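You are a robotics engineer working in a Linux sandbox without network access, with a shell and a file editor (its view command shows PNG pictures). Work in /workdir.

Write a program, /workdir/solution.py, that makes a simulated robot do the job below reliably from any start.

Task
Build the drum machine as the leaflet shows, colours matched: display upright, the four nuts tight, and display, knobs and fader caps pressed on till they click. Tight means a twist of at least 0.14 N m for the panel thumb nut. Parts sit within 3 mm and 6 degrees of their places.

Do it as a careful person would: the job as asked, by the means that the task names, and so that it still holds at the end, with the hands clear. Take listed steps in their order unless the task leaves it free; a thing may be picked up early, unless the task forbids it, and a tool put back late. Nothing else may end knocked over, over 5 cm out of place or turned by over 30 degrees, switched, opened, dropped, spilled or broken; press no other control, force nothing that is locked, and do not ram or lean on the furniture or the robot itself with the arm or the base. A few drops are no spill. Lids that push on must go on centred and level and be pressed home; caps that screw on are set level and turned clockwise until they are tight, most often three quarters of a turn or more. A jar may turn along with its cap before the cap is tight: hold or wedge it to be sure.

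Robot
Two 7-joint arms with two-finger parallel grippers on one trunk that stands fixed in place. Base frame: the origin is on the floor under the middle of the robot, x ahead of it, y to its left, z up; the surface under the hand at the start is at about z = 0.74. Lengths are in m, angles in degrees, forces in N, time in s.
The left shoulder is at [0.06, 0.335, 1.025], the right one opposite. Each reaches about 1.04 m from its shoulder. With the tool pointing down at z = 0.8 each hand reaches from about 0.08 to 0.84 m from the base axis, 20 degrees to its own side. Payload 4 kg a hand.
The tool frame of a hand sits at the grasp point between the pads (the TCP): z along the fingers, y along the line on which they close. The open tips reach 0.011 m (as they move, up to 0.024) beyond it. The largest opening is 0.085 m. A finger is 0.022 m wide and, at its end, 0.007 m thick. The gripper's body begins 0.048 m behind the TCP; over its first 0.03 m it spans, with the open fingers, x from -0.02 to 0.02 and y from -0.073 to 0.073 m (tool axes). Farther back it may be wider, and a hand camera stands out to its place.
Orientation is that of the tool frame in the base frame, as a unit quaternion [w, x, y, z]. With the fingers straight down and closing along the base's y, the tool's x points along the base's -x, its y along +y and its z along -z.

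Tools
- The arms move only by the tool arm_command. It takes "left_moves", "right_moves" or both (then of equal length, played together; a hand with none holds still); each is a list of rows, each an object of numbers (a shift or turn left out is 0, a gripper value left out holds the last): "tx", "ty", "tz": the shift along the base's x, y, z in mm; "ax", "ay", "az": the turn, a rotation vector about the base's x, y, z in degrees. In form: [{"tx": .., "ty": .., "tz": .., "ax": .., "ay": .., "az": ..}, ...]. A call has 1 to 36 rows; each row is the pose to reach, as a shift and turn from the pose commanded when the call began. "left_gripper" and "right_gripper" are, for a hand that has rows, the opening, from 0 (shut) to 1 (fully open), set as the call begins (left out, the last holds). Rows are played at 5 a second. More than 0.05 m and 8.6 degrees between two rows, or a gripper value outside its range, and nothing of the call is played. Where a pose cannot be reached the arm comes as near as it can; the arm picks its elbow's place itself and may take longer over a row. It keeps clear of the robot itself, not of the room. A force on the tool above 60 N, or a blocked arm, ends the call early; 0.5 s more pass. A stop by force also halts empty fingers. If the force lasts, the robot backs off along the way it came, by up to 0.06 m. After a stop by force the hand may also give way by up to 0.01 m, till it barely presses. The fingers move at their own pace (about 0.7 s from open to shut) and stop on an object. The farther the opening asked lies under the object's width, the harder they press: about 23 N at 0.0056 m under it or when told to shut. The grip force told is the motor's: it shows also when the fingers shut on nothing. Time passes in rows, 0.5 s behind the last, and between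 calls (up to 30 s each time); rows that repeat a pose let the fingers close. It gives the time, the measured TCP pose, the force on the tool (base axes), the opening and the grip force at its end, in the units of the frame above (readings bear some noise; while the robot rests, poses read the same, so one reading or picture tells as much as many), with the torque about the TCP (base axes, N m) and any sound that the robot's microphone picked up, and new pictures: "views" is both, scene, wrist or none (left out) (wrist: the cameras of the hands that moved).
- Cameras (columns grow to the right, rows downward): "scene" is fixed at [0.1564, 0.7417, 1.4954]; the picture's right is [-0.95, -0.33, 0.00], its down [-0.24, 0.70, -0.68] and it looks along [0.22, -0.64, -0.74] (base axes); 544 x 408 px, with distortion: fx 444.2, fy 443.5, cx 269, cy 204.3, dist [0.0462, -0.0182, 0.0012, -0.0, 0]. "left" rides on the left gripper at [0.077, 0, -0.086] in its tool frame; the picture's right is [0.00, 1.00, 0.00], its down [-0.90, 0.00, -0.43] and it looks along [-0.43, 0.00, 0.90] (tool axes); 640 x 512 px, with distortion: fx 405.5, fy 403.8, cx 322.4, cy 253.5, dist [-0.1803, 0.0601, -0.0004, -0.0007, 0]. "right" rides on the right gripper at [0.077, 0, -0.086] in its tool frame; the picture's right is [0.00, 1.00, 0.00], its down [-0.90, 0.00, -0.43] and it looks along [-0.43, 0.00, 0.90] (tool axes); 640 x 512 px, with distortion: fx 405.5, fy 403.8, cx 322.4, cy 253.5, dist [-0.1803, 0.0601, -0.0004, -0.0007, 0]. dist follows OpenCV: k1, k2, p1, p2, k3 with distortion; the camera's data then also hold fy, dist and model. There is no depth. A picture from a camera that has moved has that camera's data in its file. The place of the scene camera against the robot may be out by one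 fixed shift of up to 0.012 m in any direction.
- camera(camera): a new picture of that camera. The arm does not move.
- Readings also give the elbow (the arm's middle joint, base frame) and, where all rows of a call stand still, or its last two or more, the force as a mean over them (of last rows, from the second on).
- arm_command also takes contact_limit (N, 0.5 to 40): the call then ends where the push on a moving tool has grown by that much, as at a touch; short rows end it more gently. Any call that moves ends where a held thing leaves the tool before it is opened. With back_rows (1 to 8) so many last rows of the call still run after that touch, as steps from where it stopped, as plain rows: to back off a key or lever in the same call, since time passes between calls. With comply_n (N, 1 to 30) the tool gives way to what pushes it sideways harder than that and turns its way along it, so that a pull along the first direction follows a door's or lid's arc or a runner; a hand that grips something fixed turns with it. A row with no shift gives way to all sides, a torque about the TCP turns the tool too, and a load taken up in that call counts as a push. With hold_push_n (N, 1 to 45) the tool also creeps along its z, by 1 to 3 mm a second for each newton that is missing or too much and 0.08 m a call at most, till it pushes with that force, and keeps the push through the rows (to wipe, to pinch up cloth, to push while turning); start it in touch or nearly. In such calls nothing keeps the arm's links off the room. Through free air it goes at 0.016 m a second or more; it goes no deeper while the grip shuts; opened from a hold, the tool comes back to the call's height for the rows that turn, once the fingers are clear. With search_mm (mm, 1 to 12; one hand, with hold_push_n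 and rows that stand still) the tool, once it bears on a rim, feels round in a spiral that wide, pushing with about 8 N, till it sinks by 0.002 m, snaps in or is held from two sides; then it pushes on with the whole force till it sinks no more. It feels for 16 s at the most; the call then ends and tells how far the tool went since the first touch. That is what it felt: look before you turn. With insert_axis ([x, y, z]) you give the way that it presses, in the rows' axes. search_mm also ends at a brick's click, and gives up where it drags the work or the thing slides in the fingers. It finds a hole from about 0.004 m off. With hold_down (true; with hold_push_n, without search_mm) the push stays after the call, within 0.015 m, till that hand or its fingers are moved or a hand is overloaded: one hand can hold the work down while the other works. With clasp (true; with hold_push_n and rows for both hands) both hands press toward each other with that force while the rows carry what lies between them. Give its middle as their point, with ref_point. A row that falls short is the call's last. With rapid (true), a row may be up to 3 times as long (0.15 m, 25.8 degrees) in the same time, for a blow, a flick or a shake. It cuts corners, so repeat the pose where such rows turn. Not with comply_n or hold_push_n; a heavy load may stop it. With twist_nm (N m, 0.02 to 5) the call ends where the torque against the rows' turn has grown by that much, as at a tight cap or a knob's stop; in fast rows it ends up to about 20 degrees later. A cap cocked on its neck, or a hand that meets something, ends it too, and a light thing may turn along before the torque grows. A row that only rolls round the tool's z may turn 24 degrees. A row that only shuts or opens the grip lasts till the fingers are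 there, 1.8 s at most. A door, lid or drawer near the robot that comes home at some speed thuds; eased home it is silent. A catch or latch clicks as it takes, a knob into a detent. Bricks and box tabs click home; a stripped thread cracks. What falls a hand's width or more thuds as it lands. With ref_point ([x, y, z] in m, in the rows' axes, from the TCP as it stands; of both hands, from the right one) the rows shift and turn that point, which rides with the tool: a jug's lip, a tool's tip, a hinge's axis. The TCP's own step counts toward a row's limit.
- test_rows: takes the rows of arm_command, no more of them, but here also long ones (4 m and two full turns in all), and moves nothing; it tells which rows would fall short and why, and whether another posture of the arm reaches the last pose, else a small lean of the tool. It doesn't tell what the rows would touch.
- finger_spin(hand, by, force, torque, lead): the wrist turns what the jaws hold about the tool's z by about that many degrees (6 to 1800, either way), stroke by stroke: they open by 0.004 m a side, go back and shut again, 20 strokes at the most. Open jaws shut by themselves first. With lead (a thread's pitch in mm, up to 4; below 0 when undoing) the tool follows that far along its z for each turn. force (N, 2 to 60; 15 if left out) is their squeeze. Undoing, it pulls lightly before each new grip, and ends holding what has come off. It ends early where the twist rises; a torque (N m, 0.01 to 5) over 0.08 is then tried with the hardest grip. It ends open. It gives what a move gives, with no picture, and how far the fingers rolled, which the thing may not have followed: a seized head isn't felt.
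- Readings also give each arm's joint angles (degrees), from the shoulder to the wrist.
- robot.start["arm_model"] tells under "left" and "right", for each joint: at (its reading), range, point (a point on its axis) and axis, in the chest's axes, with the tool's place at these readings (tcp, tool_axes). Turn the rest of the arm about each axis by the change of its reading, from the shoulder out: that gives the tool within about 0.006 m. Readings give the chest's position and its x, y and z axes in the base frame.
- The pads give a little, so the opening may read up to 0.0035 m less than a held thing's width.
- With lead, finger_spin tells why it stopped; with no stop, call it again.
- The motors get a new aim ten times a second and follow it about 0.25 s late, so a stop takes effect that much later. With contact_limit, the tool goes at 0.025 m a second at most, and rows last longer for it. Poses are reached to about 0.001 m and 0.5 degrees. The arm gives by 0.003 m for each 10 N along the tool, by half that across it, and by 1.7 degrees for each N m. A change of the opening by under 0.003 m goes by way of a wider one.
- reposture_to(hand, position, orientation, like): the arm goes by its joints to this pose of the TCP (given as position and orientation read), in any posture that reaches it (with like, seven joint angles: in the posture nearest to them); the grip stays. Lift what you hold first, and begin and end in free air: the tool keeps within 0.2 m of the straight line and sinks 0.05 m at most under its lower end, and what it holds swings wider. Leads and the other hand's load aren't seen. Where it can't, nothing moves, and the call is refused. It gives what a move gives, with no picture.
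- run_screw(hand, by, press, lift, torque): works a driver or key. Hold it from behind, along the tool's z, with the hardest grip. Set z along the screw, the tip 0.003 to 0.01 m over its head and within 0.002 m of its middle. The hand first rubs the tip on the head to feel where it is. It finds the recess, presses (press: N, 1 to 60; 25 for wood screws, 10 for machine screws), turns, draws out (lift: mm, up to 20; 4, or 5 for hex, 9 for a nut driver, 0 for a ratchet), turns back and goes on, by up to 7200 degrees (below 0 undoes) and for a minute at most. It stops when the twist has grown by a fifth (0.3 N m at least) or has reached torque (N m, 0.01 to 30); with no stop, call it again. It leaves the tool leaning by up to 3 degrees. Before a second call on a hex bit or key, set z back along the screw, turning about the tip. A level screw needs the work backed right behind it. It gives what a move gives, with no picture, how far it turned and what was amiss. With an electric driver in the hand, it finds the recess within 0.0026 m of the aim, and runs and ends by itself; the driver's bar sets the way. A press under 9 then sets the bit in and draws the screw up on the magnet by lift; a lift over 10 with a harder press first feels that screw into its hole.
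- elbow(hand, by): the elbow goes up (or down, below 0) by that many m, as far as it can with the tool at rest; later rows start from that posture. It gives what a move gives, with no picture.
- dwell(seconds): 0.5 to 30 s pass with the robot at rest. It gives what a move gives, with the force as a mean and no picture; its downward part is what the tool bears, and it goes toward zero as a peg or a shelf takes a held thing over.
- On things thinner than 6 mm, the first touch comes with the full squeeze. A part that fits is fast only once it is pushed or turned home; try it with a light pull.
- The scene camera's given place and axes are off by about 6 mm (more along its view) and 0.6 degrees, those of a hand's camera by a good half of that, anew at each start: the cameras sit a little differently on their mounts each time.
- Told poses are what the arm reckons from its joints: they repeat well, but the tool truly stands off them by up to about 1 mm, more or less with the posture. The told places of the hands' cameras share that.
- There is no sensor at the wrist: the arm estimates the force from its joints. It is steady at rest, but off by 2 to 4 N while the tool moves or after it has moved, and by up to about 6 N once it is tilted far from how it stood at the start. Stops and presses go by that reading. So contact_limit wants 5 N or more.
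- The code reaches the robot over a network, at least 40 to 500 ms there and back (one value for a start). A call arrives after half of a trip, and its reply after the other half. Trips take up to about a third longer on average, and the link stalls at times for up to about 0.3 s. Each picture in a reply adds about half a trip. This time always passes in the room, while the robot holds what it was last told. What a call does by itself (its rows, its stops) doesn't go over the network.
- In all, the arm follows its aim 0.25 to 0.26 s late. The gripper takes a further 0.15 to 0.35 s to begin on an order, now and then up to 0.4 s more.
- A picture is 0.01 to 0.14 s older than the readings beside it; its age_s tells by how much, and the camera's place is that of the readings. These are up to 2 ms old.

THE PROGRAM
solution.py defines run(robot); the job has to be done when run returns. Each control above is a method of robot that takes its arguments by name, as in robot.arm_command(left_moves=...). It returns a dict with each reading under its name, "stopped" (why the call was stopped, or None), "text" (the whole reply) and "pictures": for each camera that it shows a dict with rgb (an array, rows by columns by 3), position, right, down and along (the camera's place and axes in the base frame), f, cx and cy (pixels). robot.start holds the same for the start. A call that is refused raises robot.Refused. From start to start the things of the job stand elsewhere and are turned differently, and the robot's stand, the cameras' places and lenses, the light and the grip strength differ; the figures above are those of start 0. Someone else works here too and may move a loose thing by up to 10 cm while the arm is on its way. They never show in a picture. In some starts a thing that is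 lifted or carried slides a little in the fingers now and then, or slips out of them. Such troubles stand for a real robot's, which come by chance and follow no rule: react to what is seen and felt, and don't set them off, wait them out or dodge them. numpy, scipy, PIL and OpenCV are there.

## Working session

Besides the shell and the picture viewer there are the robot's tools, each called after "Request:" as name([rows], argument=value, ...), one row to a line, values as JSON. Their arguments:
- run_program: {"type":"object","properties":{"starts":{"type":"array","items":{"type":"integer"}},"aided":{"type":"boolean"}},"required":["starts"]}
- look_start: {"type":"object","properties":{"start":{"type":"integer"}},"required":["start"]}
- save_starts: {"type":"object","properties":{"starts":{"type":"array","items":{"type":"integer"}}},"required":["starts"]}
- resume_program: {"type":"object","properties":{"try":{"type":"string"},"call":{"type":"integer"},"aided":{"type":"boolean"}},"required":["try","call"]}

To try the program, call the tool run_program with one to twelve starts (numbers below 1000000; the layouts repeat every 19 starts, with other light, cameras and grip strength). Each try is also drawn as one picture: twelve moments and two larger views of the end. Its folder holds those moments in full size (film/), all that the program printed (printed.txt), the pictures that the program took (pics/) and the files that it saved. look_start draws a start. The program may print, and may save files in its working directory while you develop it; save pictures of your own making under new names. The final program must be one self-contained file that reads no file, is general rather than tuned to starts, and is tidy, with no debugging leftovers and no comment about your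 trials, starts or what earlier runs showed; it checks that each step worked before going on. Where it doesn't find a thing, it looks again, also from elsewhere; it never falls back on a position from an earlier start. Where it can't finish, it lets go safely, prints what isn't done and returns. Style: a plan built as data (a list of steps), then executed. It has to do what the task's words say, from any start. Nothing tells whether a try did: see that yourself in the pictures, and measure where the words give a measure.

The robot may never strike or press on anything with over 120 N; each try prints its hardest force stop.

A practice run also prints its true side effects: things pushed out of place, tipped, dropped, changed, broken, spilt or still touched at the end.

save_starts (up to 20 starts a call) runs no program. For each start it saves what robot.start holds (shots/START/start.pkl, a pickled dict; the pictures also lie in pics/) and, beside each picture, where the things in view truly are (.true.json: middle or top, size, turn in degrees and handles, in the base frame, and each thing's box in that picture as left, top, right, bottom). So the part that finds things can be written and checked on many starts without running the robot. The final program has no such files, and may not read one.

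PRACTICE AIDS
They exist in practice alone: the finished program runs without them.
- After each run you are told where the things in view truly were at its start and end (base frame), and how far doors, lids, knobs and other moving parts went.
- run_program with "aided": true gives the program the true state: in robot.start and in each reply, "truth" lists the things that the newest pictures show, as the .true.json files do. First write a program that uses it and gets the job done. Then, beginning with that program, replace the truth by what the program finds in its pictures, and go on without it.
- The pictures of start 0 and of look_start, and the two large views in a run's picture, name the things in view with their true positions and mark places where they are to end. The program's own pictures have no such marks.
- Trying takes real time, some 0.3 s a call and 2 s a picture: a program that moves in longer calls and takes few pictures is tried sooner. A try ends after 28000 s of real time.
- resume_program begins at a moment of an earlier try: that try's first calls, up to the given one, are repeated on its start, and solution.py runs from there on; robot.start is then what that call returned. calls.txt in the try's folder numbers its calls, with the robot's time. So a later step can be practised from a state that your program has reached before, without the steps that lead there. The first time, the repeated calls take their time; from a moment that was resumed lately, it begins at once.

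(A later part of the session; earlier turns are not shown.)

```bash
cd /workdir && wc -l src/* && cat src/10_geometry.py src/20_shapes.py src/26_kit.py
```

```text
    82 src/10_geometry.py
    90 src/20_shapes.py
    47 src/24_colour.py
   203 src/26_kit.py
   198 src/30_camera.py
   202 src/40_bench.py
   164 src/42_recognise.py
    30 src/45_relief.py
   222 src/50_arm.py
   205 src/60_rig.py
   224 src/70_grips.py
   337 src/80_builder.py
    55 src/90_plan.py
  2059 total
import itertools
from dataclasses import dataclass, field
from functools import cache, cached_property, partial

import cv2
import numpy as np
from scipy.spatial.transform import Rotation

MM = 0.001
X, Y, Z = np.eye(3)
HANDS = ("left", "right")


class Setback(Exception):
    """A step did not work out as meant."""


# ---------------------------------------------------------------- frames

def unit(v):
    v = np.asarray(v, float)
    return v / (np.linalg.norm(v, axis=-1, keepdims=True) + 1e-12)


def frame(rot=None, pos=(0, 0, 0)):
    pose = np.eye(4)
    if rot is not None:
        pose[:3, :3] = rot
    pose[:3, 3] = pos
    return pose


def turn(axis, degrees):
    return Rotation.from_rotvec(unit(axis) * degrees, degrees=True).as_matrix()


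def turn_vector(rot):
    return Rotation.from_matrix(rot).as_rotvec(degrees=True)


def shift(x=0.0, y=0.0, z=0.0):
    return frame(None, (x, y, z))


def inverse(pose):
    return frame(pose[:3, :3].T, -pose[:3, :3].T @ pose[:3, 3])


def carry(pose, points):
    return np.asarray(points) @ pose[:3, :3].T + pose[:3, 3]


def nudge(pose, step):
    """The pose moved in its own axes by a shift (m) and a rotation vector (rad)."""
    return pose @ frame(cv2.Rodrigues(np.array(step[3:6], float))[0], step[:3])


def blend(a, b, share):
    spin = turn_vector(b[:3, :3] @ a[:3, :3].T)
    return frame(turn(spin, np.linalg.norm(spin) * share) @ a[:3, :3], a[:3, 3] + (b[:3, 3] - a[:3, 3]) * share)


def twist_of(pose):
    """The step that nudges the identity into this pose."""
    return np.r_[pose[:3, 3], np.radians(turn_vector(pose[:3, :3]))]


def heading(pose):
    return np.degrees(np.arctan2(pose[1, 0] - pose[0, 1], pose[0, 0] + pose[1, 1]))


def tilt(pose):
    return np.degrees(np.arccos(np.clip(pose[2, 2], -1, 1)))


def level(pose):
    return frame(turn(Z, heading(pose)), pose[:3, 3])


def gap(a, b):
    """Distance (m) and angle (degrees) between two poses."""
    return np.linalg.norm(a[:3, 3] - b[:3, 3]), np.linalg.norm(turn_vector(a[:3, :3] @ b[:3, :3].T))


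# ---------------------------------------------------------------- shapes

def oblong(width, depth, x=0.0, y=0.0):
    return np.array([[-1, -1], [1, -1], [1, 1], [-1, 1]]) * [width / 2, depth / 2] + [x, y]


def circle(diameter, x=0.0, y=0.0, corners=32):
    a = np.arange(corners) * 2 * np.pi / corners
    return np.c_[np.cos(a), np.sin(a)] * diameter / 2 + [x, y]


def at_height(outline, z):
    return np.c_[outline, np.full(len(outline), z)] * MM


class Solid:
    """A convex body between two level outlines, in mm. `plain` ones hide things but show no edges."""

    def __init__(self, outline, bottom, top, upper=None, plain=False):
        low, high = at_height(outline, bottom), at_height(outline if upper is None else upper, top)
        low2, high2 = np.roll(low, -1, 0), np.roll(high, -1, 0)
        sides = unit(np.cross(low2 - low, high - low))
        self.corners = np.r_[low, high]
        self.centre = self.corners.mean(0)
        self.radius = np.linalg.norm(self.corners - self.centre, axis=1).max()
        self.normals = np.r_[sides, [Z, -Z]]
        self.offsets = np.r_[(sides * low).sum(1), top * MM, -bottom * MM]
        self.edges = []
        for i in range(0 if plain else len(low)):
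            self.edges += [(low[i], low2[i], sides[i], -Z, False), (high[i], high2[i], sides[i], Z, False),
                           (low[i], high[i], sides[i], sides[i - 1], len(low) > 8)]

    def depth(self, points):
        """How far the points lie inside; negative outside."""
        return (self.offsets - points @ self.normals.T).min(-1)

    def hides(self, points, eye):
        room = self.offsets - 0.00005 - points @ self.normals.T
        rate = (eye - points) @ self.normals.T
        with np.errstate(divide="ignore", invalid="ignore"):
            t = room / rate
        enter = np.where(rate < 0, t, 0).max(1)
        leave = np.where(rate > 0, t, 1).min(1)
        return (np.maximum(enter, 0) < leave) & ~((rate == 0) & (room < 0)).any(1)


class Shape:
    """Solids and flat marks, with points spread along all their edges."""

    def __init__(self, solids, marks=(), spacing=1.5):
        self.solids = solids
        self.marks = [Solid(outline + 1.5 * unit(outline - outline.mean(0)), z - 1, z, plain=True) for outline, z, _ in marks]
        self.corners = np.concatenate([s.corners for s in solids])
        edges = [e for s in solids for e in s.edges]
        for outline, z, facing in marks:
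            ring = at_height(outline, z)
            edges += [(a, b, Z * facing, Z * facing, False) for a, b in zip(ring, np.roll(ring, -1, 0))]
        rows, owed = [], 0.0
        for a, b, first, second, smooth in edges:
            share = np.linalg.norm(b - a) / (spacing * MM)
            if smooth:
                count = max(1, round(share))
            else:
                count = int(owed + share + 0.5)
                owed += share - count
            for k in range(count):
                rows.append(np.r_[a + (b - a) * (k + 0.5) / count, unit(b - a), first, second, smooth])
        rows = np.array(rows)
        self.points, self.along, self.first, self.second = (rows[:, i:i + 3] for i in (0, 3, 6, 9))
        self.smooth = rows[:, 12] > 0

    def hidden(self, points, eye, solids=None):
        hidden = np.zeros(len(points), bool)
        sight = unit(eye - points)
        for solid in solids or self.solids:
            offset = solid.centre - points
            near = np.flatnonzero(~hidden & ((offset ** 2).sum(1) - (offset * sight).sum(1) ** 2 < solid.radius ** 2))
            if len(near):
                hidden[near] = solid.hides(points[near], eye)
        return hidden

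    def visible(self, eye):
        """Indices of the edge points seen from `eye`, and which of them lie on an outline."""
        a = (self.first * (eye - self.points)).sum(1) > 0
        b = (self.second * (eye - self.points)).sum(1) > 0
        index = np.flatnonzero(np.where(self.smooth, a != b, a | b))
        index = index[~self.hidden(self.points[index], eye)]
        return index, (a != b)[index]


# ---------------------------------------------------------------- the kit, in mm
# Axes as in the leaflet's view from above: x to the right, y to the rear, z up.
# Board and panel have their origin in the middle of the top face, the rest in the middle of the foot.

POSTS = {"rear left": (-112, 72), "front left": (-112, -72), "front right": (112, -72), "rear right": (112, 72)}
PAD_COLUMNS = {RED: -72, ORANGE: -28, YELLOW: 16}
PAD_ROWS = {"rear": -6, "front": -50}
STEMS = [(x, y) for y in PAD_ROWS.values() for x in PAD_COLUMNS.values()]
SHAFTS = {RED: (-74, 46), YELLOW: (-40, 46), GREEN: (-6, 46), BLUE: (28, 46)}
HEADER = (69, 46)
LEVERS = {"left": (47, -40), "middle": (68, -12), "right": (89, -28)}
BOARD_IN_CASE, PANEL_IN_CASE = 14, 29
NAME_ON_CASE = (-108, -28, -85, 16)     # from x, to x, y and z of the lettering on the front wall
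THREAD_PITCH = 0.5


def peg(outline, tip, bottom, shoulder, top):
    return [Solid(outline, bottom, shoulder), Solid(outline, shoulder, top, tip)]


def case_shape():
    solids = [Solid(oblong(9, 171.8, x, 0), 0, 24.8) for x in (-130.4, 130.4)]
    solids += [Solid(oblong(250, 3, 0, y), 0, 26) for y in (-83.5, 83.5)]
    solids += [Solid(oblong(3, 164, x, 0), 0, 26) for x in (-123.5, 123.5)]
    solids += [Solid(oblong(246, 166), 0, 6.7, plain=True)]
    for x, y in POSTS.values():
        solids += [Solid(circle(11, x, y, 6), 6, 12, plain=True)] + peg(circle(5.2, x, y), circle(3.2, x, y), 12, 37.8, 40.1)
    return Shape(solids, [(oblong(243.8, 163.8), 6.8, 1)], spacing=2)


def board_shape():
    solids = [Solid(oblong(240, 160), -2, 0), Solid(oblong(22, 7, *HEADER), 0, 6)]
    solids += [Solid(oblong(16, 7, x, 21), 0, 2) for x in (-60, -20, 20)]
    for at in STEMS:
        solids += peg(oblong(13, 13, *at), oblong(9.2, 9.2, *at), 0, 4.5, 8.4)
    for at in SHAFTS.values():
        solids += [Solid(oblong(13.8, 13.8, *at), 0, 7)] + peg(circle(5.8, *at), circle(3.6, *at), 7, 24, 27.8)
    for x, y in LEVERS.values():
        solids += [Solid(oblong(8.8, 55.8, x, -28), 0, 7.8), Solid(oblong(2.8, 5.8, x, y), 7.8, 23.2)]
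    return Shape(solids, [(circle(6, *at), 0, 1) for at in POSTS.values()], spacing=2.5)


def panel_shape():
    solids = [Solid(oblong(250, 170), -3, 0)]
    for x in (-112, 112):
        solids += [Solid(oblong(8, 68, x, 0), 21, 29, plain=True)]
        solids += [Solid(oblong(8, 8, x, y), 0, 21, plain=True) for y in (-30, 30)]
    marks = [circle(5.2, *at) for at in POSTS.values()] + [oblong(28.1, 28.1, *at) for at in STEMS]
    marks += [circle(d, *at) for at in SHAFTS.values() for d in (9, 21.2, 25.8)]
    marks += [oblong(38.4, 24.4, *HEADER)] + [oblong(5.4, 47.5, x, -28) for x, _ in LEVERS.values()]
    return Shape(solids, [(m, 0, 1) for m in marks], spacing=2.5)


@dataclass
class Sign:
    """Two patches (mm) on a part's top or underside, and by how much the first is lighter, or redder, than the second."""
    inner: np.ndarray
    outer: np.ndarray
    z: float
    contrast: float
    redness: bool = False


def dots(width, depth, x=0.0, y=0.0):
    return np.array(list(itertools.product(np.linspace(-0.5, 0.5, 13), np.linspace(-0.5, 0.5, 7)))) * [width, depth] + [x, y]


@dataclass(eq=False)
class Kind:
    name: str
    shape: Shape
    colours: tuple
    grips: dict = None      # the tool's turn about the part's z: the width between the jaws there; the best first
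    tips: tuple = None      # where the finger tips hold it when it is put in place, in mm
    turns: tuple = (0,)     # the turns under which it looks and fits the same; None if it is round
    rest: float = 0.0       # how far over its seat the hand brings it without force
    push: float = 0.0       # the force that makes it click
    thumb: tuple = None     # where it may be pressed from above, in mm
    signs: tuple = ()

    @cached_property
    def middle(self):
        return (self.shape.corners.max(0) + self.shape.corners.min(0)) / 2

    @cached_property
    def size(self):
        return np.ptp(self.shape.corners, axis=0)

    @cached_property
    def core(self):
        """The middle of its largest piece."""
        return max(self.shape.solids, key=lambda solid: np.ptp(solid.corners, axis=0).prod()).centre


def all_round(width):
    return dict.fromkeys(range(0, 360, 15), width)


def rails(x, length, top):
    return Kind("rails", Shape([Solid(oblong(11, length, at, 0), top - 12, top) for at in (-x, x)], spacing=20), (WOOD,))


MAT_HEIGHT = 0.0087
MAT = Kind("mat", Shape([Solid(oblong(846, 328), -8.7, 0)], spacing=5), (BLUE_MAT,))
CASE = Kind("case", case_shape(), (BLACK, OTHER, ORANGE), grips={0: 0.003, 180: 0.003}, tips=(0, -83.5, 14))
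BOARD = Kind("board", board_shape(), (GREEN,), grips={90: 0.057, 270: 0.057}, tips=(-6, -6, 1.5), thumb=(-6, -6, 0))
PANEL = Kind("panel", panel_shape(), (CREAM,), grips={90: 0.016, 270: 0.016}, tips=(-6, -6, -4), rest=0.012, thumb=(0, 25, 0))
RAILS = {BOARD: rails(70, 146, -2), PANEL: rails(95, 158, -3)}
PAD = Kind(
    "pad", Shape([Solid(oblong(31.2, 31.2), 0, 2.5)] + peg(oblong(25.9, 25.9), oblong(22.4, 22.4), 2.5, 17.2, 20.7), spacing=1.2),
    (RED, ORANGE, YELLOW), grips=dict.fromkeys((0, 90, 180, 270), 0.026), tips=(0, 0, 8), turns=(0, 90, 180, 270), rest=0.0008)
DISPLAY = Kind(
    "display", Shape([Solid(oblong(35.5, 21.8), 0, 9), Solid(oblong(35.5, 21.8), 9, 17.2)],
                     [(oblong(30.2, 2.5, 0, -8), 17.2, 1), (oblong(22.6, 7.6), 0, -1)], spacing=1),
    (BLACK,), grips={0: 0.022, 180: 0.022, 90: 0.036, 270: 0.036}, tips=(0, 0, 5), rest=0.0036, push=16, thumb=(0, 0, 17.2),
    signs=(Sign(dots(26, 1, 0, -8), dots(26, 1, 0, 8.5), 17.2, 0.6), Sign(dots(22, 9, 0, 1), dots(30, 0, 0, 9.7), 17.2, 0.15, True),
           Sign(dots(22, 9), dots(30, 0, 0, 9.7), 0, 0, True)))
NUT = Kind(
    "nut", Shape([Solid(circle(11.7), 0, 4), Solid(circle(19.5), 4, 12.8)], [(circle(5.4), 12.8, 1), (circle(5.4), 0, -1)], spacing=0.8),
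    (YELLOW,), grips=all_round(0.019), tips=(0, 0, 3.5), turns=None, rest=0.0025,
    signs=(Sign(circle(2.5), circle(9), 12.8, -0.5), Sign(circle(2.5), circle(8.5), 0, -0.5)))
KNOB = Kind(
    "knob", Shape([Solid(circle(17.5), 0, 16.6), Solid(circle(15.4), 16.6, 18.1)], spacing=0.8),
    (RED, YELLOW, GREEN, BLUE), grips=all_round(0.018), tips=(0, 0, 5), turns=None, rest=0.0015, push=13, thumb=(0, 0, 18.1),
    signs=(Sign(circle(3), circle(11), 18.1, 0), Sign(circle(3), circle(12), 0, -0.4)))
CAP = Kind(
    "fader cap", Shape([Solid(oblong(11.6, 19.6), 0, 15)], [(oblong(11, 2), 15, 1)], spacing=0.8),
    (BLACK,), grips={0: 0.020, 180: 0.020, 90: 0.012, 270: 0.012}, tips=(0, 0, 4), turns=(0, 180), rest=0.0012, push=15,
    thumb=(0, 0, 15),
    signs=(Sign(dots(8, 0.6), np.r_[dots(8, 2, 0, -5), dots(8, 2, 0, 5)], 15, 0.5),))
SMALL_KINDS = (PAD, DISPLAY, NUT, KNOB, CAP)


@dataclass(eq=False)
class Thing:
    kind: Kind              # None for a patch of colour that has not been looked at closely
    pose: np.ndarray
    colour: int = OTHER
    breadth: float = 0.0
    fitted: bool = False    # it is in its place
    home: bool = False      # and has clicked, or is tight

    @property
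    def place(self):
        return carry(self.pose, self.kind.middle) if self.kind else self.pose[:3, 3]

    def covers(self, points, eye, solids=None):
        """Which points this thing hides from the eye."""
        back = inverse(self.pose)
        return self.kind.shape.hidden(carry(back, points), carry(back, eye), solids)

    def spans(self, points, margin=0.0):
        """Which points lie within its outline from above."""
        return (np.abs(carry(inverse(level(self.pose)), points)[..., :2]) < self.kind.size[:2] / 2 + margin).all(-1)


# ---------------------------------------------------------------- the gripper, in its tool frame

STROKE = 0.085


def tip_reach(width):
    """How far the finger tips stand beyond the TCP at this opening."""
    return 0.0237 - 0.0572 + np.sqrt(0.0572 ** 2 - (width / 2 - 0.007) ** 2)


def finger_shape(width):
    tip, half = tip_reach(width) / MM, width / 2 / MM
    solids = []
    for side in (-1, 1):
        pad = side * (half + 3.3)
        solids += peg(oblong(22, 6.6, 0, pad), oblong(18, 6.6, 0, pad), tip - 37.5, tip - 2.5, tip)
        solids += [Solid(oblong(15, 7, 0, side * (half + 10.1)), tip - 42, tip - 6.5, plain=True),
                   Solid(oblong(38, 75, 0, side * 40), tip - 95, tip - 38, oblong(28, 24, 0, side * (half + 12.5)), plain=True)]
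    return Shape(solids, spacing=1)


HAND_BODY = [Solid(oblong(40, 146), -78, -48), Solid(circle(76, corners=12), -125, -78), Solid(oblong(25, 40, -40.5, 0), -122, -80),
             Solid(oblong(62, 46, 66, 0), -115, -80), Solid(oblong(128, 96, 16, 0), -180, -125), Solid(circle(92, corners=12), -310, -180)]


def skin(solids, spacing):
    """Points all over these solids."""
    found = []
    for solid in solids:
        low, high = solid.corners.min(0), solid.corners.max(0)
        axes = [np.linspace(a, b, 2 + int((b - a) / spacing)) for a, b in zip(low, high)]
        points = np.stack(np.meshgrid(*axes), -1).reshape(-1, 3)
        depth = solid.depth(points)
        found += [solid.corners, points[(depth > -1e-6) & (depth < spacing / 2)]]
    return np.concatenate(found)


BODY_SKIN = skin(HAND_BODY, 0.014)


@cache
def finger_skins(millimetres):
    """Close points on the finger ends, and wider ones on the links and the hand behind them."""
    solids = finger_shape(millimetres * MM).solids
    return skin(solids[:3] + solids[4:7], 0.0035), np.r_[skin([solids[3], solids[7]], 0.014), BODY_SKIN]
```

```bash
cd /workdir && cat src/50_arm.py src/60_rig.py
```

```text
# ---------------------------------------------------------------- the arms

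DOWN = np.diag([-1.0, 1.0, -1.0])
EASY_POSTURE = np.array([0.0, 30, -15, 90, 0, 60, 0])
FELL_SHORT = "the arm fell short"


def downward(pos, yaw=0.0, pitch=0.0):
    """A tool pose that points down. At yaw 0 the camera is on the robot's side; a pitch lowers it."""
    return frame(turn(Z, yaw) @ turn(Y, -pitch) @ DOWN, pos)


class Arm:
    def __init__(self, robot, name):
        self.robot, self.name = robot, name
        self.side = 1 if name == "left" else -1
        start, model = robot.start, robot.start["arm_model"][name]
        chest = frame(np.array(start["chest axes"]).T, start["chest position"])
        self.zero, self.limits = np.array(model["at"]), np.array(model["range"])
        self.pivots, self.axes = carry(chest, model["point"]), unit(model["axis"]) @ chest[:3, :3].T
        self.home = chest @ frame(Rotation.from_matrix(np.array(model["tool_axes"]).T).as_matrix(), model["tcp"])
        self.shoulder, self.length = self.pivots[1], np.linalg.norm(self.home[:3, 3] - self.pivots[5])
        self.solved, self.snaps = {}, 0
        self.pairs, self.bias, self.aim = [], np.zeros(3), np.eye(4)
        self.mount_error, self.cast = np.eye(4), np.zeros(2)
        self.read(start)
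        self.aim, self.steady = self.pose, 3

    def align(self, told, camera):
        """Fits the camera's place on the tool, and the fixed shift between the told places of the two."""
        self.pairs.append((told, camera))
        slopes = np.concatenate([np.c_[tool[:3, :3], np.eye(3)] for tool, _ in self.pairs] + [np.diag([0, 0, 0, 0.2, 0.2, 1])[3:]])
        ways = np.concatenate([(eye - tool)[:3, 3] for tool, eye in self.pairs] + [np.zeros(3)])
        place, bias = np.linalg.lstsq(slopes, ways, rcond=None)[0].reshape(2, 3)
        rot = Rotation.from_matrix([tool[:3, :3].T @ eye[:3, :3] for tool, eye in self.pairs]).mean().as_matrix()
        self.mount, self.aim, self.bias = frame(rot, place), shift(*bias - self.bias) @ self.aim, bias

    def read(self, reply):
        w, x, y, z = reply[f"{self.name}_orientation"]
        told = frame(Rotation.from_quat([x, y, z, w]).as_matrix(), reply[f"{self.name}_position"])
        if self.name in reply["pictures"]:
            self.align(told, camera_frame(reply["pictures"][self.name]))
        self.pose = shift(*self.bias) @ told
        self.joints = np.array(reply[f"{self.name}_joint angles"])
        self.force = np.array(reply[f"{self.name}_contact_force"])
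        self.width = reply[f"{self.name}_grip_width"]
        self.snaps += any(line.startswith("heard") and ("snap" in line or "click" in line) for line in reply["text"].splitlines())
        self.reply = reply

    def call(self, control, **arguments):
        try:
            self.read(getattr(self.robot, control)(**arguments))
        except self.robot.Refused as refusal:
            raise Setback(f"{control} was refused: {refusal}") from None

    def chain(self, joints):
        """The tool's pose, and each joint's pivot and axis, at these joint angles."""
        total, pivots, axes = np.eye(4), [], []
        for pivot, axis, angle in zip(self.pivots, self.axes, np.radians(joints - self.zero)):
            pivots.append(carry(total, pivot))
            axes.append(total[:3, :3] @ axis)
            rot = cv2.Rodrigues(axis * angle)[0]
            total = total @ frame(rot, pivot - rot @ pivot)
        return total @ self.home, np.array(pivots), np.array(axes)

    def wrist(self, pose):
        return pose[:3, 3] - pose[:3, 2] * self.length

    def stretch(self, pose):
        return np.linalg.norm(self.wrist(pose) - self.shoulder)

    def reaches(self, pose):
        """Whether the wrist is neither too far from the shoulder, nor too near to it or to the trunk."""
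        x, y, _ = self.wrist(pose)
        return 0.262 < self.stretch(pose) < 0.722 and (x > 0.16 or y * self.side > 0.5)

    def facing(self, point):
        """The yaw that puts the camera on the far side of this point, with the wrist in the middle of its range."""
        return np.degrees(np.arctan2(point[1] - self.shoulder[1], point[0] - self.shoulder[0])) + 180

    def at_ease(self, pose):
        """The pose shifted, on its level, away from the ends of the arm's reach."""
        way = self.wrist(pose) - self.shoulder
        radius, most = np.linalg.norm(way[:2]), np.sqrt(max(0.12, 0.70 ** 2 - way[2] ** 2))
        return shift(*way[:2] * (np.clip(radius, 0.29, most) / radius - 1)) @ pose

    def solve(self, tip, axis):
        """Joint angles with the elbow up that put the TCP and the tool's z there, and the pose that they give."""
        joints = EASY_POSTURE.copy()
        for count in range(60):
            tool, pivots, axes = self.chain(joints)
            error = np.r_[tip - tool[:3, 3], 0.3 * np.cross(tool[:3, 2], axis)]
            if np.linalg.norm(error) < 3e-4 and count > 8:
                return joints, tool
            swing = axes - np.outer(axes @ tool[:3, 2], tool[:3, 2])
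            slopes = np.c_[np.cross(axes, tool[:3, 3] - pivots), 0.3 * swing][:6].T
            solver = slopes.T @ np.linalg.inv(slopes @ slopes.T + 1e-5 * np.eye(6))
            wish = np.radians(EASY_POSTURE - joints)[:6] * [0, 0, 0.5, 0, 0.05, 0] * (count < 12)
            step = solver @ (error - slopes @ wish) + wish
            joints[:6] += np.degrees(step / max(1, np.abs(step).max() / 0.35))
        return None

    def posture(self, pose, reserve=0):
        """Joint angles that reach the pose well within the limits, and so many degrees more, or None."""
        if not self.reaches(pose):
            return None
        key = tuple((pose[:3, 2:] * [100, 250]).round().ravel())
        if key not in self.solved:
            self.solved[key] = self.solve(pose[:3, 3], pose[:3, 2])
        if self.solved[key] is None:
            return None
        joints, tool = self.solved[key]
        joints = np.r_[joints[:6], self.side * heading(inverse(tool) @ pose)]
        margins = np.array([3, 3, 3, 2, 3, 3, 10]) + reserve
        return joints if ((joints > self.limits[:, 0] + margins) & (joints < self.limits[:, 1] - margins)).all() else None

    @staticmethod
    def is_plain(joints):
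        """Whether the elbow is up and the wrist well bent, so that straight moves go smoothly."""
        return joints[1] < 85 and abs(joints[2]) < 100 and abs(joints[4]) < 70 and joints[5] > 12

    def vantage(self, point, distance, yaw, pitch=0.0):
        """The tool pose from which the point shows in the upper, free part of the picture."""
        pose = downward((0, 0, 0), yaw, pitch)
        return shift(*(point - carry(pose @ self.mount, unit([0, -0.2, 1]) * distance))) @ pose

    def swing_to(self, pose, joints):
        """Goes to the pose by the joints, in the posture nearest to these."""
        x, y, z, w = Rotation.from_matrix(pose[:3, :3]).as_quat()
        self.call("reposture_to", hand=self.name, position=(pose[:3, 3] - self.bias).tolist(), orientation=[w, x, y, z], like=joints.tolist())
        self.aim, self.steady = self.pose, 1

    def route(self, start, end, joints):
        """Poses between these two that turn the way round for which the wrist has room; `joints` is the last posture."""
        roll = self.side * (joints[6] - self.joints[6])
        unrolled = end @ frame(turn(Z, -roll))

        def between(share):
            return blend(start, unrolled, share) @ frame(turn(Z, roll * share))

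        count = int(max(gap(start, end)[0] / 0.045, 20 * gap(start, between(0.05))[1] / 8)) + 1
        return [between(k / count) for k in range(count + 1)]

    def path(self, poses, stride):
        path, last = [], self.aim
        for pose in poses:
            distance, angle = gap(last, pose)
            only_roll = distance < 5e-4 and last[:3, 2] @ pose[:3, 2] > 1 - 1e-7
            count = int(max(1, np.ceil(distance / stride), np.ceil(angle / (22 if only_roll else 8.4))))
            path += [blend(last, pose, (k + 1) / count) for k in range(count)]
            last = pose
        return path

    def rows(self, path):
        rows, last = [], np.zeros(3)
        for pose in path:
            spin = turn_vector(pose[:3, :3] @ self.aim[:3, :3].T)
            last = min(spin, spin - 360 * unit(spin), key=lambda option: np.linalg.norm(option - last))
            rows.append(dict(zip(("tx", "ty", "tz", "ax", "ay", "az"), np.r_[(pose[:3, 3] - self.aim[:3, 3]) / MM, last].tolist())))
        return rows

    def go(self, *poses, width=None, stride=0.048, look=False, **options):
        """Moves through the poses; gives the reason for a stop, or None."""
        path, stop = self.path(poses or [self.aim], stride), None
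        while path and not stop:
            part, path = path[:36], path[36:]
            order = {f"{self.name}_moves": self.rows(part)}
            if width is not None:
                order[f"{self.name}_gripper"] = float(np.clip(width / STROKE, 0, 1))
            if look and not path:
                order["views"] = "wrist"
            self.call("arm_command", **order, **options)
            stop = self.follow(part[-1], "hold_push_n" in options)
        return stop

    def follow(self, wanted, pressing):
        """Keeps track of the commanded pose, round which the readings scatter; gives the reason for a stop, or None."""
        distance, angle = gap(wanted, self.pose)
        stop = self.reply["stopped"] or (FELL_SHORT if not pressing and (distance > 0.009 or angle > 4) else None)
        if stop or pressing:
            self.aim, self.steady = self.pose, 0
        elif np.linalg.norm(self.force) > 7:
            self.aim = wanted
        else:
            self.steady = 1 if distance > 0.002 or angle > 1 else min(self.steady + 1, 6)
            self.aim = nudge(wanted, twist_of(inverse(wanted) @ self.pose) / self.steady)
        return stop

    def move(self, *poses, **options):
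        """Moves through free air."""
        stop = self.go(*poses, **options)
        if stop:
            raise Setback(stop)

    def feel(self, *poses, stride=0.005):
        """Moves slowly till it touches something; gives the height at which it stays over the last pose."""
        for _ in range(2):
            stop = self.go(*poses, stride=stride, contact_limit=9)
            poses = poses[-1:]
            if not stop or gap(self.pose, poses[0])[0] < 0.0015:
                break
        return self.pose[2, 3] - poses[0][2, 3]

    def push(self, force, **options):
        """Presses along the tool with this force."""
        self.go(*[self.aim] * 8, hold_push_n=force, **options)

    def view(self):
        return View(self.reply["pictures"][self.name], self)

    def look(self, pose, **options):
        """Moves to the pose, comes to rest and takes a picture."""
        self.move(pose, pose, pose, look=True, **options)
        return self.view()

    def spin(self, by, force, torque):
        """Screws on what lies between the jaws; tells whether the twist rose to the torque."""
        self.call("finger_spin", hand=self.name, by=by, force=force, torque=torque, lead=THREAD_PITCH)
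        self.aim, self.steady = self.pose, 0
        return "twist" in (self.reply["stopped"] or "")


# ---------------------------------------------------------------- getting about, and looking

class Rig:
    """Both arms at the bench. One works at a time; the other waits at its side."""

    def __init__(self, robot):
        self.bench = Bench()
        self.arms = [Arm(robot, name) for name in HANDS]
        self.parked, self.decoys, self.overview = set(), [], []

    def raised(self, pose, extra=0.0):
        """The pose raised till the hand and what it holds clear everything on the mat."""
        lowest = min(carry(pose, points)[:, 2].min() for points in finger_skins(20))
        return shift(z=max(0.0, self.bench.ceiling + 0.02 + extra - lowest)) @ pose

    def overhead(self, arm, pose, extra=0.0):
        """The pose raised, and drawn back from the leaflet and from the ends of the arm's reach."""
        pose = self.raised(pose, extra)
        if self.bench.mat and pose[2, 3] < self.bench.table + 0.28:
            farthest = max(pose[0, 3], arm.wrist(pose)[0] - 0.05)
            pose = shift(x=min(0.0, self.bench.mat.pose[0, 3] + 0.10 - farthest)) @ pose
        return arm.at_ease(pose)

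    def travel(self, arm, pose, **options):
        """Takes the hand up, over everything, and straight down to the pose."""
        joints = arm.posture(pose)
        if joints is None:
            raise Setback("the place is out of reach")
        ending = [self.raised(pose)] * 2 + [blend(self.raised(pose), pose, 0.6)] + [pose] * 3
        if arm.is_plain(arm.joints) and arm.is_plain(joints):
            way = arm.route(self.overhead(arm, arm.aim), self.overhead(arm, pose), joints)
            stop = arm.go(self.raised(arm.aim), *(self.overhead(arm, step) for step in way), *ending, **options)
            if stop is None:
                return
            if stop != FELL_SHORT:
                raise Setback(stop)
        stop = arm.go(self.raised(arm.aim), self.overhead(arm, arm.aim, 0.06))
        if stop not in (None, FELL_SHORT):
            raise Setback(stop)
        arm.swing_to(self.overhead(arm, pose, 0.06), joints)
        arm.move(*ending, **options)

    def park(self, arm):
        if arm not in self.parked:
            self.travel(arm, downward((0.30, 0.58 * arm.side, self.bench.table + 0.29), 180 + 45 * arm.side))
            self.parked.add(arm)

    def look_from(self, arm, pose, width=None):
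        """Takes this hand to the pose, with the other out of the way, and gives its picture."""
        for other in self.arms:
            if other is not arm:
                self.park(other)
        self.parked.discard(arm)
        self.travel(arm, pose, width=width, look=True)
        return arm.view()

    def arms_for(self, *points):
        """The arms, the best one for working at these points first."""
        def strain(arm):
            stretches = np.array([arm.stretch(downward(point + Z * 0.03)) for point in points])
            return 100 * np.maximum(np.abs(stretches - 0.485) - 0.215, 0).sum() + 0.5 * (arm in self.parked) + stretches.mean()
        return sorted(self.arms, key=strain)

    def outlooks(self, point, distance, rolls, arms):
        """An arm, and poses of it that differ by a roll of the wrist and show the point from as many sides."""
        relief = Relief(self.bench)
        for lean, arm, extra in itertools.product((0, -10, 10, -20, 20, -30, 30, -40), arms, (0, 0.02, 0.04, 0.07)):
            middle = downward(point, arm.facing(point), lean) @ shift(z=-distance - extra)
            sense = 1 if arm.side * arm.joints[6] * rolls[0] > 0 else -1
            poses = [middle @ frame(turn(Z, sense * roll)) for roll in rolls]
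            if all(arm.posture(pose) is not None and relief.clearance(pose, STROKE) > 0.012 for pose in poses):
                return arm, poses
        raise Setback("no hand can look at that place")

    def look_round(self, point, distance, rolls, arms):
        """Pictures of the point from several sides, each taken when it is asked for."""
        arm, poses = self.outlooks(point, distance, rolls, arms)
        yield self.look_from(arm, poses[0], STROKE)
        for pose in poses[1:]:
            yield arm.look(pose)

    def survey(self, offset=(0.0, 0.0)):
        """Takes pictures of the whole working area from high up, and finds the large things in them."""
        self.overview = []
        for arm in sorted(self.arms, key=lambda arm: arm in self.parked):
            views = []
            for x, y in ((0.66, 0.14), (0.36, 0.14), (0.36, 0.43), (0.66, 0.43)):
                point = np.array([x + offset[0], arm.side * y + offset[1], self.bench.table])
                views.append(self.look_from(arm, arm.at_ease(arm.vantage(point, 0.43, 180, 0 if x < 0.5 else -20)), STROKE))
            arm.cast = find_cast(views)
            self.overview += views
        self.bench.find_table(self.overview)
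        for kind in (BOARD, PANEL, CASE):
            thing = self.bench.large.get(kind)
            if thing not in self.bench.assembly or thing is self.bench.deck:
                self.bench.find_large(kind, self.overview)

    def take_stock(self):
        """Notes where small parts lie in the pictures of the last survey."""
        for view in self.overview:
            view.refresh()
        self.bench.find_table(self.overview)
        self.bench.find_large(self.bench.deck.kind, self.overview)
        self.bench.spot_parts(self.overview, *AREA, 0.002)

    def tune_camera(self, hand):
        """Calibrates that hand's camera on the board or the panel, whichever lies nearer."""
        arm = self.arms[HANDS.index(hand)]
        thing = min((self.bench.large[kind] for kind in RAILS), key=lambda thing: np.linalg.norm(thing.place - arm.shoulder))
        point, views = thing.pose[:3, 3], []
        for roll, distance, pitch in ((-135, 0.14, 0), (-70, 0.12, 15), (0, 0.09, -12), (70, 0.10, 0), (135, 0.13, 15)):
            poses = [downward(point, arm.facing(point), lean) @ frame(turn(Z, roll) @ turn(Y, -pitch)) @ shift(z=-distance)
                     for lean in (0, -10, -20, -30)]
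            views += [self.look_from(arm, pose, STROKE) for pose in [pose for pose in poses if arm.posture(pose) is not None][:1]]
        fits = [track([view], thing.kind.shape, thing.pose, (28, 20) + WIDE_FIT) for view in views]
        good = [(view, pose) for view, (pose, score) in zip(views, fits) if score > 0.45]
        if len(good) < 3 or max(gap(pose, good[0][1])[0] for _, pose in good) > 0.02:
            self.survey()
            raise Setback(f"the {thing.kind.name} is not where it was")
        thing.pose = calibrate(arm, [view for view, _ in good], thing.kind.shape, [pose for _, pose in good])
        self.bench.rests[thing.kind].pose = level(thing.pose)

    def measure(self, thing, arms):
        """Looks at a large thing from opposite sides, to learn just where it is now."""
        for again in (False, True):
            views = list(self.look_round(thing.pose[:3, 3], 0.13, (-90, 0, 90), arms))
            stiffness = LEVEL if thing in self.bench.assembly else FREE
            pose, score = track(views, thing.kind.shape, thing.pose, WIDE_FIT, stiffness, self.bench.near(thing))
            if score > 0.38:
                return self.bench.relocate(thing, pose)
            if not again:
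                self.survey()
        raise Setback(f"the {thing.kind.name} cannot be made out")

    def search_near(self, point):
        """Looks for small parts round a place where one was moved or dropped."""
        views = list(self.look_round(np.r_[point[:2], self.bench.table], 0.24, (-90, 0, 90), self.arms_for(point)))
        self.bench.spot_parts(views, point[:2] - 0.17, point[:2] + 0.17, 0.0015)

    def study(self, patch, arms):
        """Looks closely at a patch of colour. Gives the part that lies there, which is then known, or None."""
        views, place = [], patch.place
        self.decoys.append(place)
        for view in self.look_round(place, 0.055, (-60, 60, 150), arms):
            views.append(view)
            if len(views) > 1:
                part, sure = Sighting(self.bench, views, patch).recognise()
                if sure:
                    break
        self.bench.parts.remove(patch)
        if part:
            self.decoys.pop()
            self.bench.parts = [other for other in self.bench.parts if other.fitted or np.linalg.norm(other.place - part.place) > 0.01]
            self.bench.parts.append(part)
        self.bench.spot_parts(views, place[:2] - 0.06, place[:2] + 0.06, 0.0012)
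        if part is None and sure:
            self.decoys.pop()
            self.search_near(place)
            self.decoys.append(place)
        return part

    def is_decoy(self, part):
        """Whether this is a patch at which a close look has found nothing."""
        return part.kind is None and any(np.linalg.norm(part.place - decoy) < 0.006 for decoy in self.decoys)

    def candidates(self, kind, colour, goal, leeway):
        """The loose parts and patches that may be such a part, the likeliest and nearest first."""
        def unlikeness(part):
            if part.kind:
                return -1 if part.kind is kind and part.colour == colour else np.inf
            if self.is_decoy(part):
                return np.inf
            return 3 * abs(np.log(part.breadth / np.sqrt(kind.size[:2].prod()))) + 2 * (part.colour != colour)

        parts = [part for part in self.bench.parts if not part.fitted and unlikeness(part) < leeway]
        return sorted(parts, key=lambda part: unlikeness(part) + np.linalg.norm(part.place - goal))

    def find(self, kind, colour, goal):
        """A loose part of this kind and colour, looked at closely. Looks again, and from elsewhere, till there is one."""
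        for leeway, offset in ((1.3, None), (3.0, None), (3.0, (0.0, 0.0)), (6.0, (0.03, -0.06))):
            if offset:
                self.survey(offset)
                self.take_stock()
                self.decoys.clear()
            for _ in range(10):
                parts = self.candidates(kind, colour, goal, leeway)
                if not parts:
                    break
                if parts[0].kind:
                    return parts[0]
                self.study(parts[0], self.arms_for(parts[0].place, goal))
        raise Setback(f"no {kind.name} of that colour is in sight")

    def lettering(self, case):
        """Whether the wall that is the front one in this pose of the case bears the name."""
        first, last, y, z = NAME_ON_CASE
        wall = carry(case, at_height(np.c_[np.arange(first, last, 0.5), np.full(2 * (last - first), y)], z))
        before = wall.mean(0) - 0.05 * case[:3, 1]
        for view in self.look_round(before, 0.075, (-130, -40, 40, 130), self.arms_for(before)):
            if unit(view.eye - wall.mean(0)) @ -case[:3, 1] > 0.3 and view.shows(wall).mean() > 0.7:
                light = view.sample(view.balanced[1], view.project(wall[view.shows(wall)])[None])[0]
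                return np.median(np.ptp(np.lib.stride_tricks.sliding_window_view(light, 14), axis=1)) > 0.22
        raise Setback("the wall of the case cannot be seen")
```

```bash
cd /workdir && cat src/70_grips.py
```

```text
# ---------------------------------------------------------------- choosing hand and grip

STANDOFF, HOVER = 0.05, 0.032       # how far off the hand looks before it takes a thing, and before it seats one
SPARE, TIGHT_SPARE = 0.008, 0.0045  # how much wider than the thing the jaws stand
LEAST_ROOM, LONGEST_DROP, STEEPEST = 0.0008, 0.0045, 56
HOLDS = [(depth * MM, slide * MM) for depth in (5, 3, 1.5) for slide in (0, 3, -3, 6, -6)]


@dataclass(eq=False)
class Grip:
    pose: np.ndarray        # of the tool, in the thing's frame
    width: float            # between the jaws when they hold
    span: float             # of all that they have to pass
    cost: float = 0.0

    def holds_at(self, width):
        return max(0.0012, self.width - 0.003) < width < self.span + 0.002


@dataclass
class Visit:
    """The hand at one pose."""
    cost: float
    opening: float
    roll: float


@dataclass
class Move:
    thing: Thing
    arm: Arm
    grip: Grip
    take: Visit
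    give: Visit
    goal: np.ndarray
    seating: bool

    @property
    def cost(self):
        rolling = abs(self.take.roll - self.arm.joints[6]) + abs(self.give.roll - self.take.roll)
        return self.grip.cost + self.take.cost + self.give.cost + rolling / 300


@cache
def square_grips(kind):
    """The grips from straight above, with which a thing can go into its place."""
    best = next(iter(kind.grips.values()))
    return [Grip(frame(turn(Z, spin) @ DOWN, np.array(kind.tips) * MM + Z * (tip_reach(width) + lift)), width, width,
                 600 * lift + (width != best))
            for spin, width in kind.grips.items() for lift in ((0, 0.0025) if kind in SMALL_KINDS else (0,))]


@cache
def slanted_holds(kind, upward):
    """Ways to hold a small part and lay it flat, with its z up (1), level (0) or down (-1).

    Each is the tool's rotation in the part's frame, the width between the jaws, and the part's rotation as it then lies.
    """
    jaws = [(turn(Z, spin) @ DOWN, width) for spin, width in kind.grips.items()]
    jaws += [(turn(X, side) @ DOWN, kind.size[2]) for side in (-90, 90)]
    found = []
    for (base, width), quarter in itertools.product(jaws, range(0, 360, 90)):
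        lying = DOWN @ turn(Y, quarter) @ base.T
        if round(lying[2, 2]) == upward:
            found += [(base @ turn(Y, lean - quarter), width, lying) for lean in np.arange(-52.5, 46, 7.5)]
    return found


def slanted_grips(kind, rot, width, lying):
    """Grips in this direction, the deepest first, each with the part's pose over the spot where it is let go."""
    corners = kind.shape.corners
    across = corners @ rot[:, 1]
    centre = kind.core + rot[:, 1] * ((across.max() + across.min()) / 2 - kind.core @ rot[:, 1])
    flange = kind.shape.points[np.abs((kind.shape.points - centre) @ rot[:, 1]) > width / 2 + 0.0015]
    laid = frame(lying, -lying @ kind.middle)
    foot = carry(laid, corners)[:, 2].min()
    for depth, slide in HOLDS:
        grip = Grip(frame(rot, centre + rot @ [slide, 0, depth - tip_reach(width)]), width, np.ptp(across))
        x, _, z = carry(inverse(grip.pose), flange).T
        tips = carry(laid @ grip.pose, finger_skins(round(width / MM))[0])[:, 2].min()
        drop = max(0.0005, foot - tips + 1.5 * LEAST_ROOM)
        if drop < LONGEST_DROP and not ((np.abs(x) < 0.011) & (z < tip_reach(width) + 0.0008)).any():
            yield grip, shift(z=drop - foot) @ laid


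def lean_of(tool):
    return 180 - tilt(tool)


class Planner:
    """Plans the way of one thing to its place, by way of stops on the mat where no single grip will do.

    It avoids the tool poses in `shunned`, and makes no stop on the things in `reserved`. A bold one leaves no room to spare.
    """

    def __init__(self, rig, thing, shunned=(), reserved=(), bold=False):
        self.rig, self.thing, self.kind = rig, thing, thing.kind
        self.shunned, self.reserved, self.least = shunned, reserved, 0.0 if bold else LEAST_ROOM
        self.relief, self.rooms, self.visits = Relief(rig.bench, thing, bold=bold), {}, {}

    def room(self, tool, grip):
        """How much the jaws can stand wider than the thing on the way to this pose, or None."""
        if self.relief.clearance(tool, grip.width) > self.least:
            for spare in (SPARE + 0.006, SPARE, TIGHT_SPARE):
                if all(self.relief.clearance(tool @ shift(z=-back), grip.span + spare) > self.least for back in (0, 0.012, 0.028)):
                    return spare
        return None

    def judge(self, arm, tool, grip, back, key):
        poses = tool, tool @ shift(z=-back), shift(z=HOVER) @ tool
        if lean_of(tool) > STEEPEST or not all(map(arm.reaches, poses)):
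            return None
        if key not in self.rooms:
            self.rooms[key] = self.room(tool, grip)
        spare = self.rooms[key]
        postures = [arm.posture(pose, 3) for pose in poses] if spare else [None]
        if any(joints is None for joints in postures):
            return None
        cost = 0.5 * (spare <= SPARE) + (spare < SPARE) + 2 * (not all(map(arm.is_plain, postures))) + 0.4 * (arm in self.rig.parked)
        cost += 25 * max(0.0, abs(arm.stretch(tool) - 0.49) - 0.19)
        cost += 3 * sum(np.less(gap(tool, other), (0.008, 25)).all() for other in self.shunned)
        return Visit(cost, grip.span + min(spare, SPARE), postures[0][6])

    def visit(self, arm, tool, grip, back):
        """What it takes to bring the hand to this pose from that far back, or None if that can't be done."""
        key = (np.round(tool, 4) + 0.0).tobytes(), grip.width, grip.span
        if (arm, key) not in self.visits:
            self.visits[arm, key] = self.judge(arm, tool, grip, back, key)
        return self.visits[arm, key]

    def direct(self, pose, seat):
        """The easiest move from this pose right into the seat, or None."""
        goals = [seat @ frame(turn(Z, spin)) for spin in self.kind.turns or range(0, 360, 30)]
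        moves = []
        for arm, grip in itertools.product(self.rig.arms, square_grips(self.kind)):
            take = self.visit(arm, pose @ grip.pose, grip, STANDOFF)
            for goal in goals if take else ():
                give = self.visit(arm, goal @ shift(z=self.kind.rest) @ grip.pose, grip, HOVER)
                if give:
                    moves.append(Move(self.thing, arm, grip, take, give, goal, True))
        return min(moves, key=lambda move: move.cost, default=None)

    @cached_property
    def spots(self):
        """Free places on the mat; the roomy ones near the part and near the robot's middle come first."""
        bench = self.rig.bench
        points = lattice(*AREA, 0.004) + Z * bench.mat.pose[2, 3]
        relief = Relief(bench, self.thing, self.reserved)
        bare = np.abs(relief.under(points, relief.close) - points[..., 2]) < 0.0005
        room = 0.004 * cv2.distanceTransform(bare.astype(np.uint8), cv2.DIST_L2, 5)
        wanted = (self.thing.place + 2 * np.array([0.40, 0.0, points[0, 0, 2]])) / 3
        merit = np.where(room > 0.024, 12 * np.minimum(room, 0.045) - np.linalg.norm(points - wanted, axis=-1), -np.inf)
        found = []
        while len(found) < 6 and merit.max() > -np.inf:
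            found.append(points.reshape(-1, 3)[merit.argmax()])
            merit[np.linalg.norm(points - found[-1], axis=-1) < 0.07] = -np.inf
        return found

    def takes(self, pose, hold):
        """The deepest grip of this hold for which there is room, the part's pose as it is let go, and the hands that can."""
        for grip, laid in slanted_grips(self.kind, *hold):
            tool = pose @ grip.pose
            if not any(arm.reaches(tool) for arm in self.rig.arms):
                break
            visits = [(arm, self.visit(arm, tool, grip, STANDOFF)) for arm in self.rig.arms]
            found = [(arm, grip, visit, laid) for arm, visit in visits if visit]
            if found:
                return found
        return []

    def detours(self, pose, upward):
        """Hold by hold, the gentlest first, and spot by spot: the moves that lay the part there, the easiest first."""
        def hardship(hold):
            rot, _, lying = hold
            taken = pose[:3, :3] @ rot
            if lean_of(taken) > STEEPEST or abs(taken[2, 1]) > 0.5:
                return np.inf
            spoilt = sum(gap(frame(taken, pose[:3, 3]), other)[1] < 25 for other in failed)
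            return max(lean_of(taken), lean_of(lying @ rot)) / 30 + 4 * abs(taken[2, 1]) + 0.5 * abs(rot[2, 1]) + spoilt

        failed = [other for other in self.shunned if gap(other, pose)[0] < 0.04]
        holds = [(hardship(hold), hold) for hold in slanted_holds(self.kind, upward)]
        for _, hold in sorted((pair for pair in holds if pair[0] < np.inf), key=lambda pair: pair[0]):
            takes = self.takes(pose, hold)
            for spot in self.spots if takes else ():
                moves = []
                for (arm, grip, take, laid), yaw in itertools.product(takes, range(0, 360, 30)):
                    goal = frame(turn(Z, yaw), spot) @ laid
                    moves.append(Move(self.thing, arm, grip, take, self.visit(arm, goal @ grip.pose, grip, STANDOFF), goal, False))
                if any(move.give for move in moves):
                    yield sorted((move for move in moves if move.give), key=lambda move: move.cost)

    def righting(self, pose, seat):
        """A move that stands the part upright, at a spot from which it can go right into the seat; or None."""
        choices = itertools.islice(self.detours(pose, 1), 12)
        return next((moves[0] for moves in choices if self.direct(moves[0].goal, seat)), None)

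    def tipping(self, pose, seat):
        """A move that lays the part on its side, turned so that it is easy to stand upright from there; or None."""
        for moves in itertools.islice(self.detours(pose, 0), 8):
            pairs = [(move, self.righting(move.goal, seat)) for move in moves]
            if any(second for _, second in pairs):
                return min((pair for pair in pairs if pair[1]), key=lambda pair: pair[0].cost + 2 * pair[1].cost)[0]
        return None

    def removal(self):
        """A move that takes the part to a free spot, as nearly as it lies as may be; or None."""
        pose = self.thing.pose
        ways = sorted((1, 0, -1), key=lambda upward: abs(upward - pose[2, 2]))
        return next((moves[0] for upward in ways for moves in self.detours(pose, upward)), None)

    def can_seat(self, seat):
        """Whether there is room at the seat for a hand with the thing."""
        return self.direct(seat @ shift(z=self.kind.rest), seat) is not None

    def next_move(self, seat):
        """The first move of the way to the seat with the fewest stops, or None."""
        pose = self.thing.pose
        move = self.direct(pose, seat)
        if move is None and self.kind in SMALL_KINDS and self.can_seat(seat):
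            return self.righting(pose, seat) or self.tipping(pose, seat) or self.removal()
        return move
```

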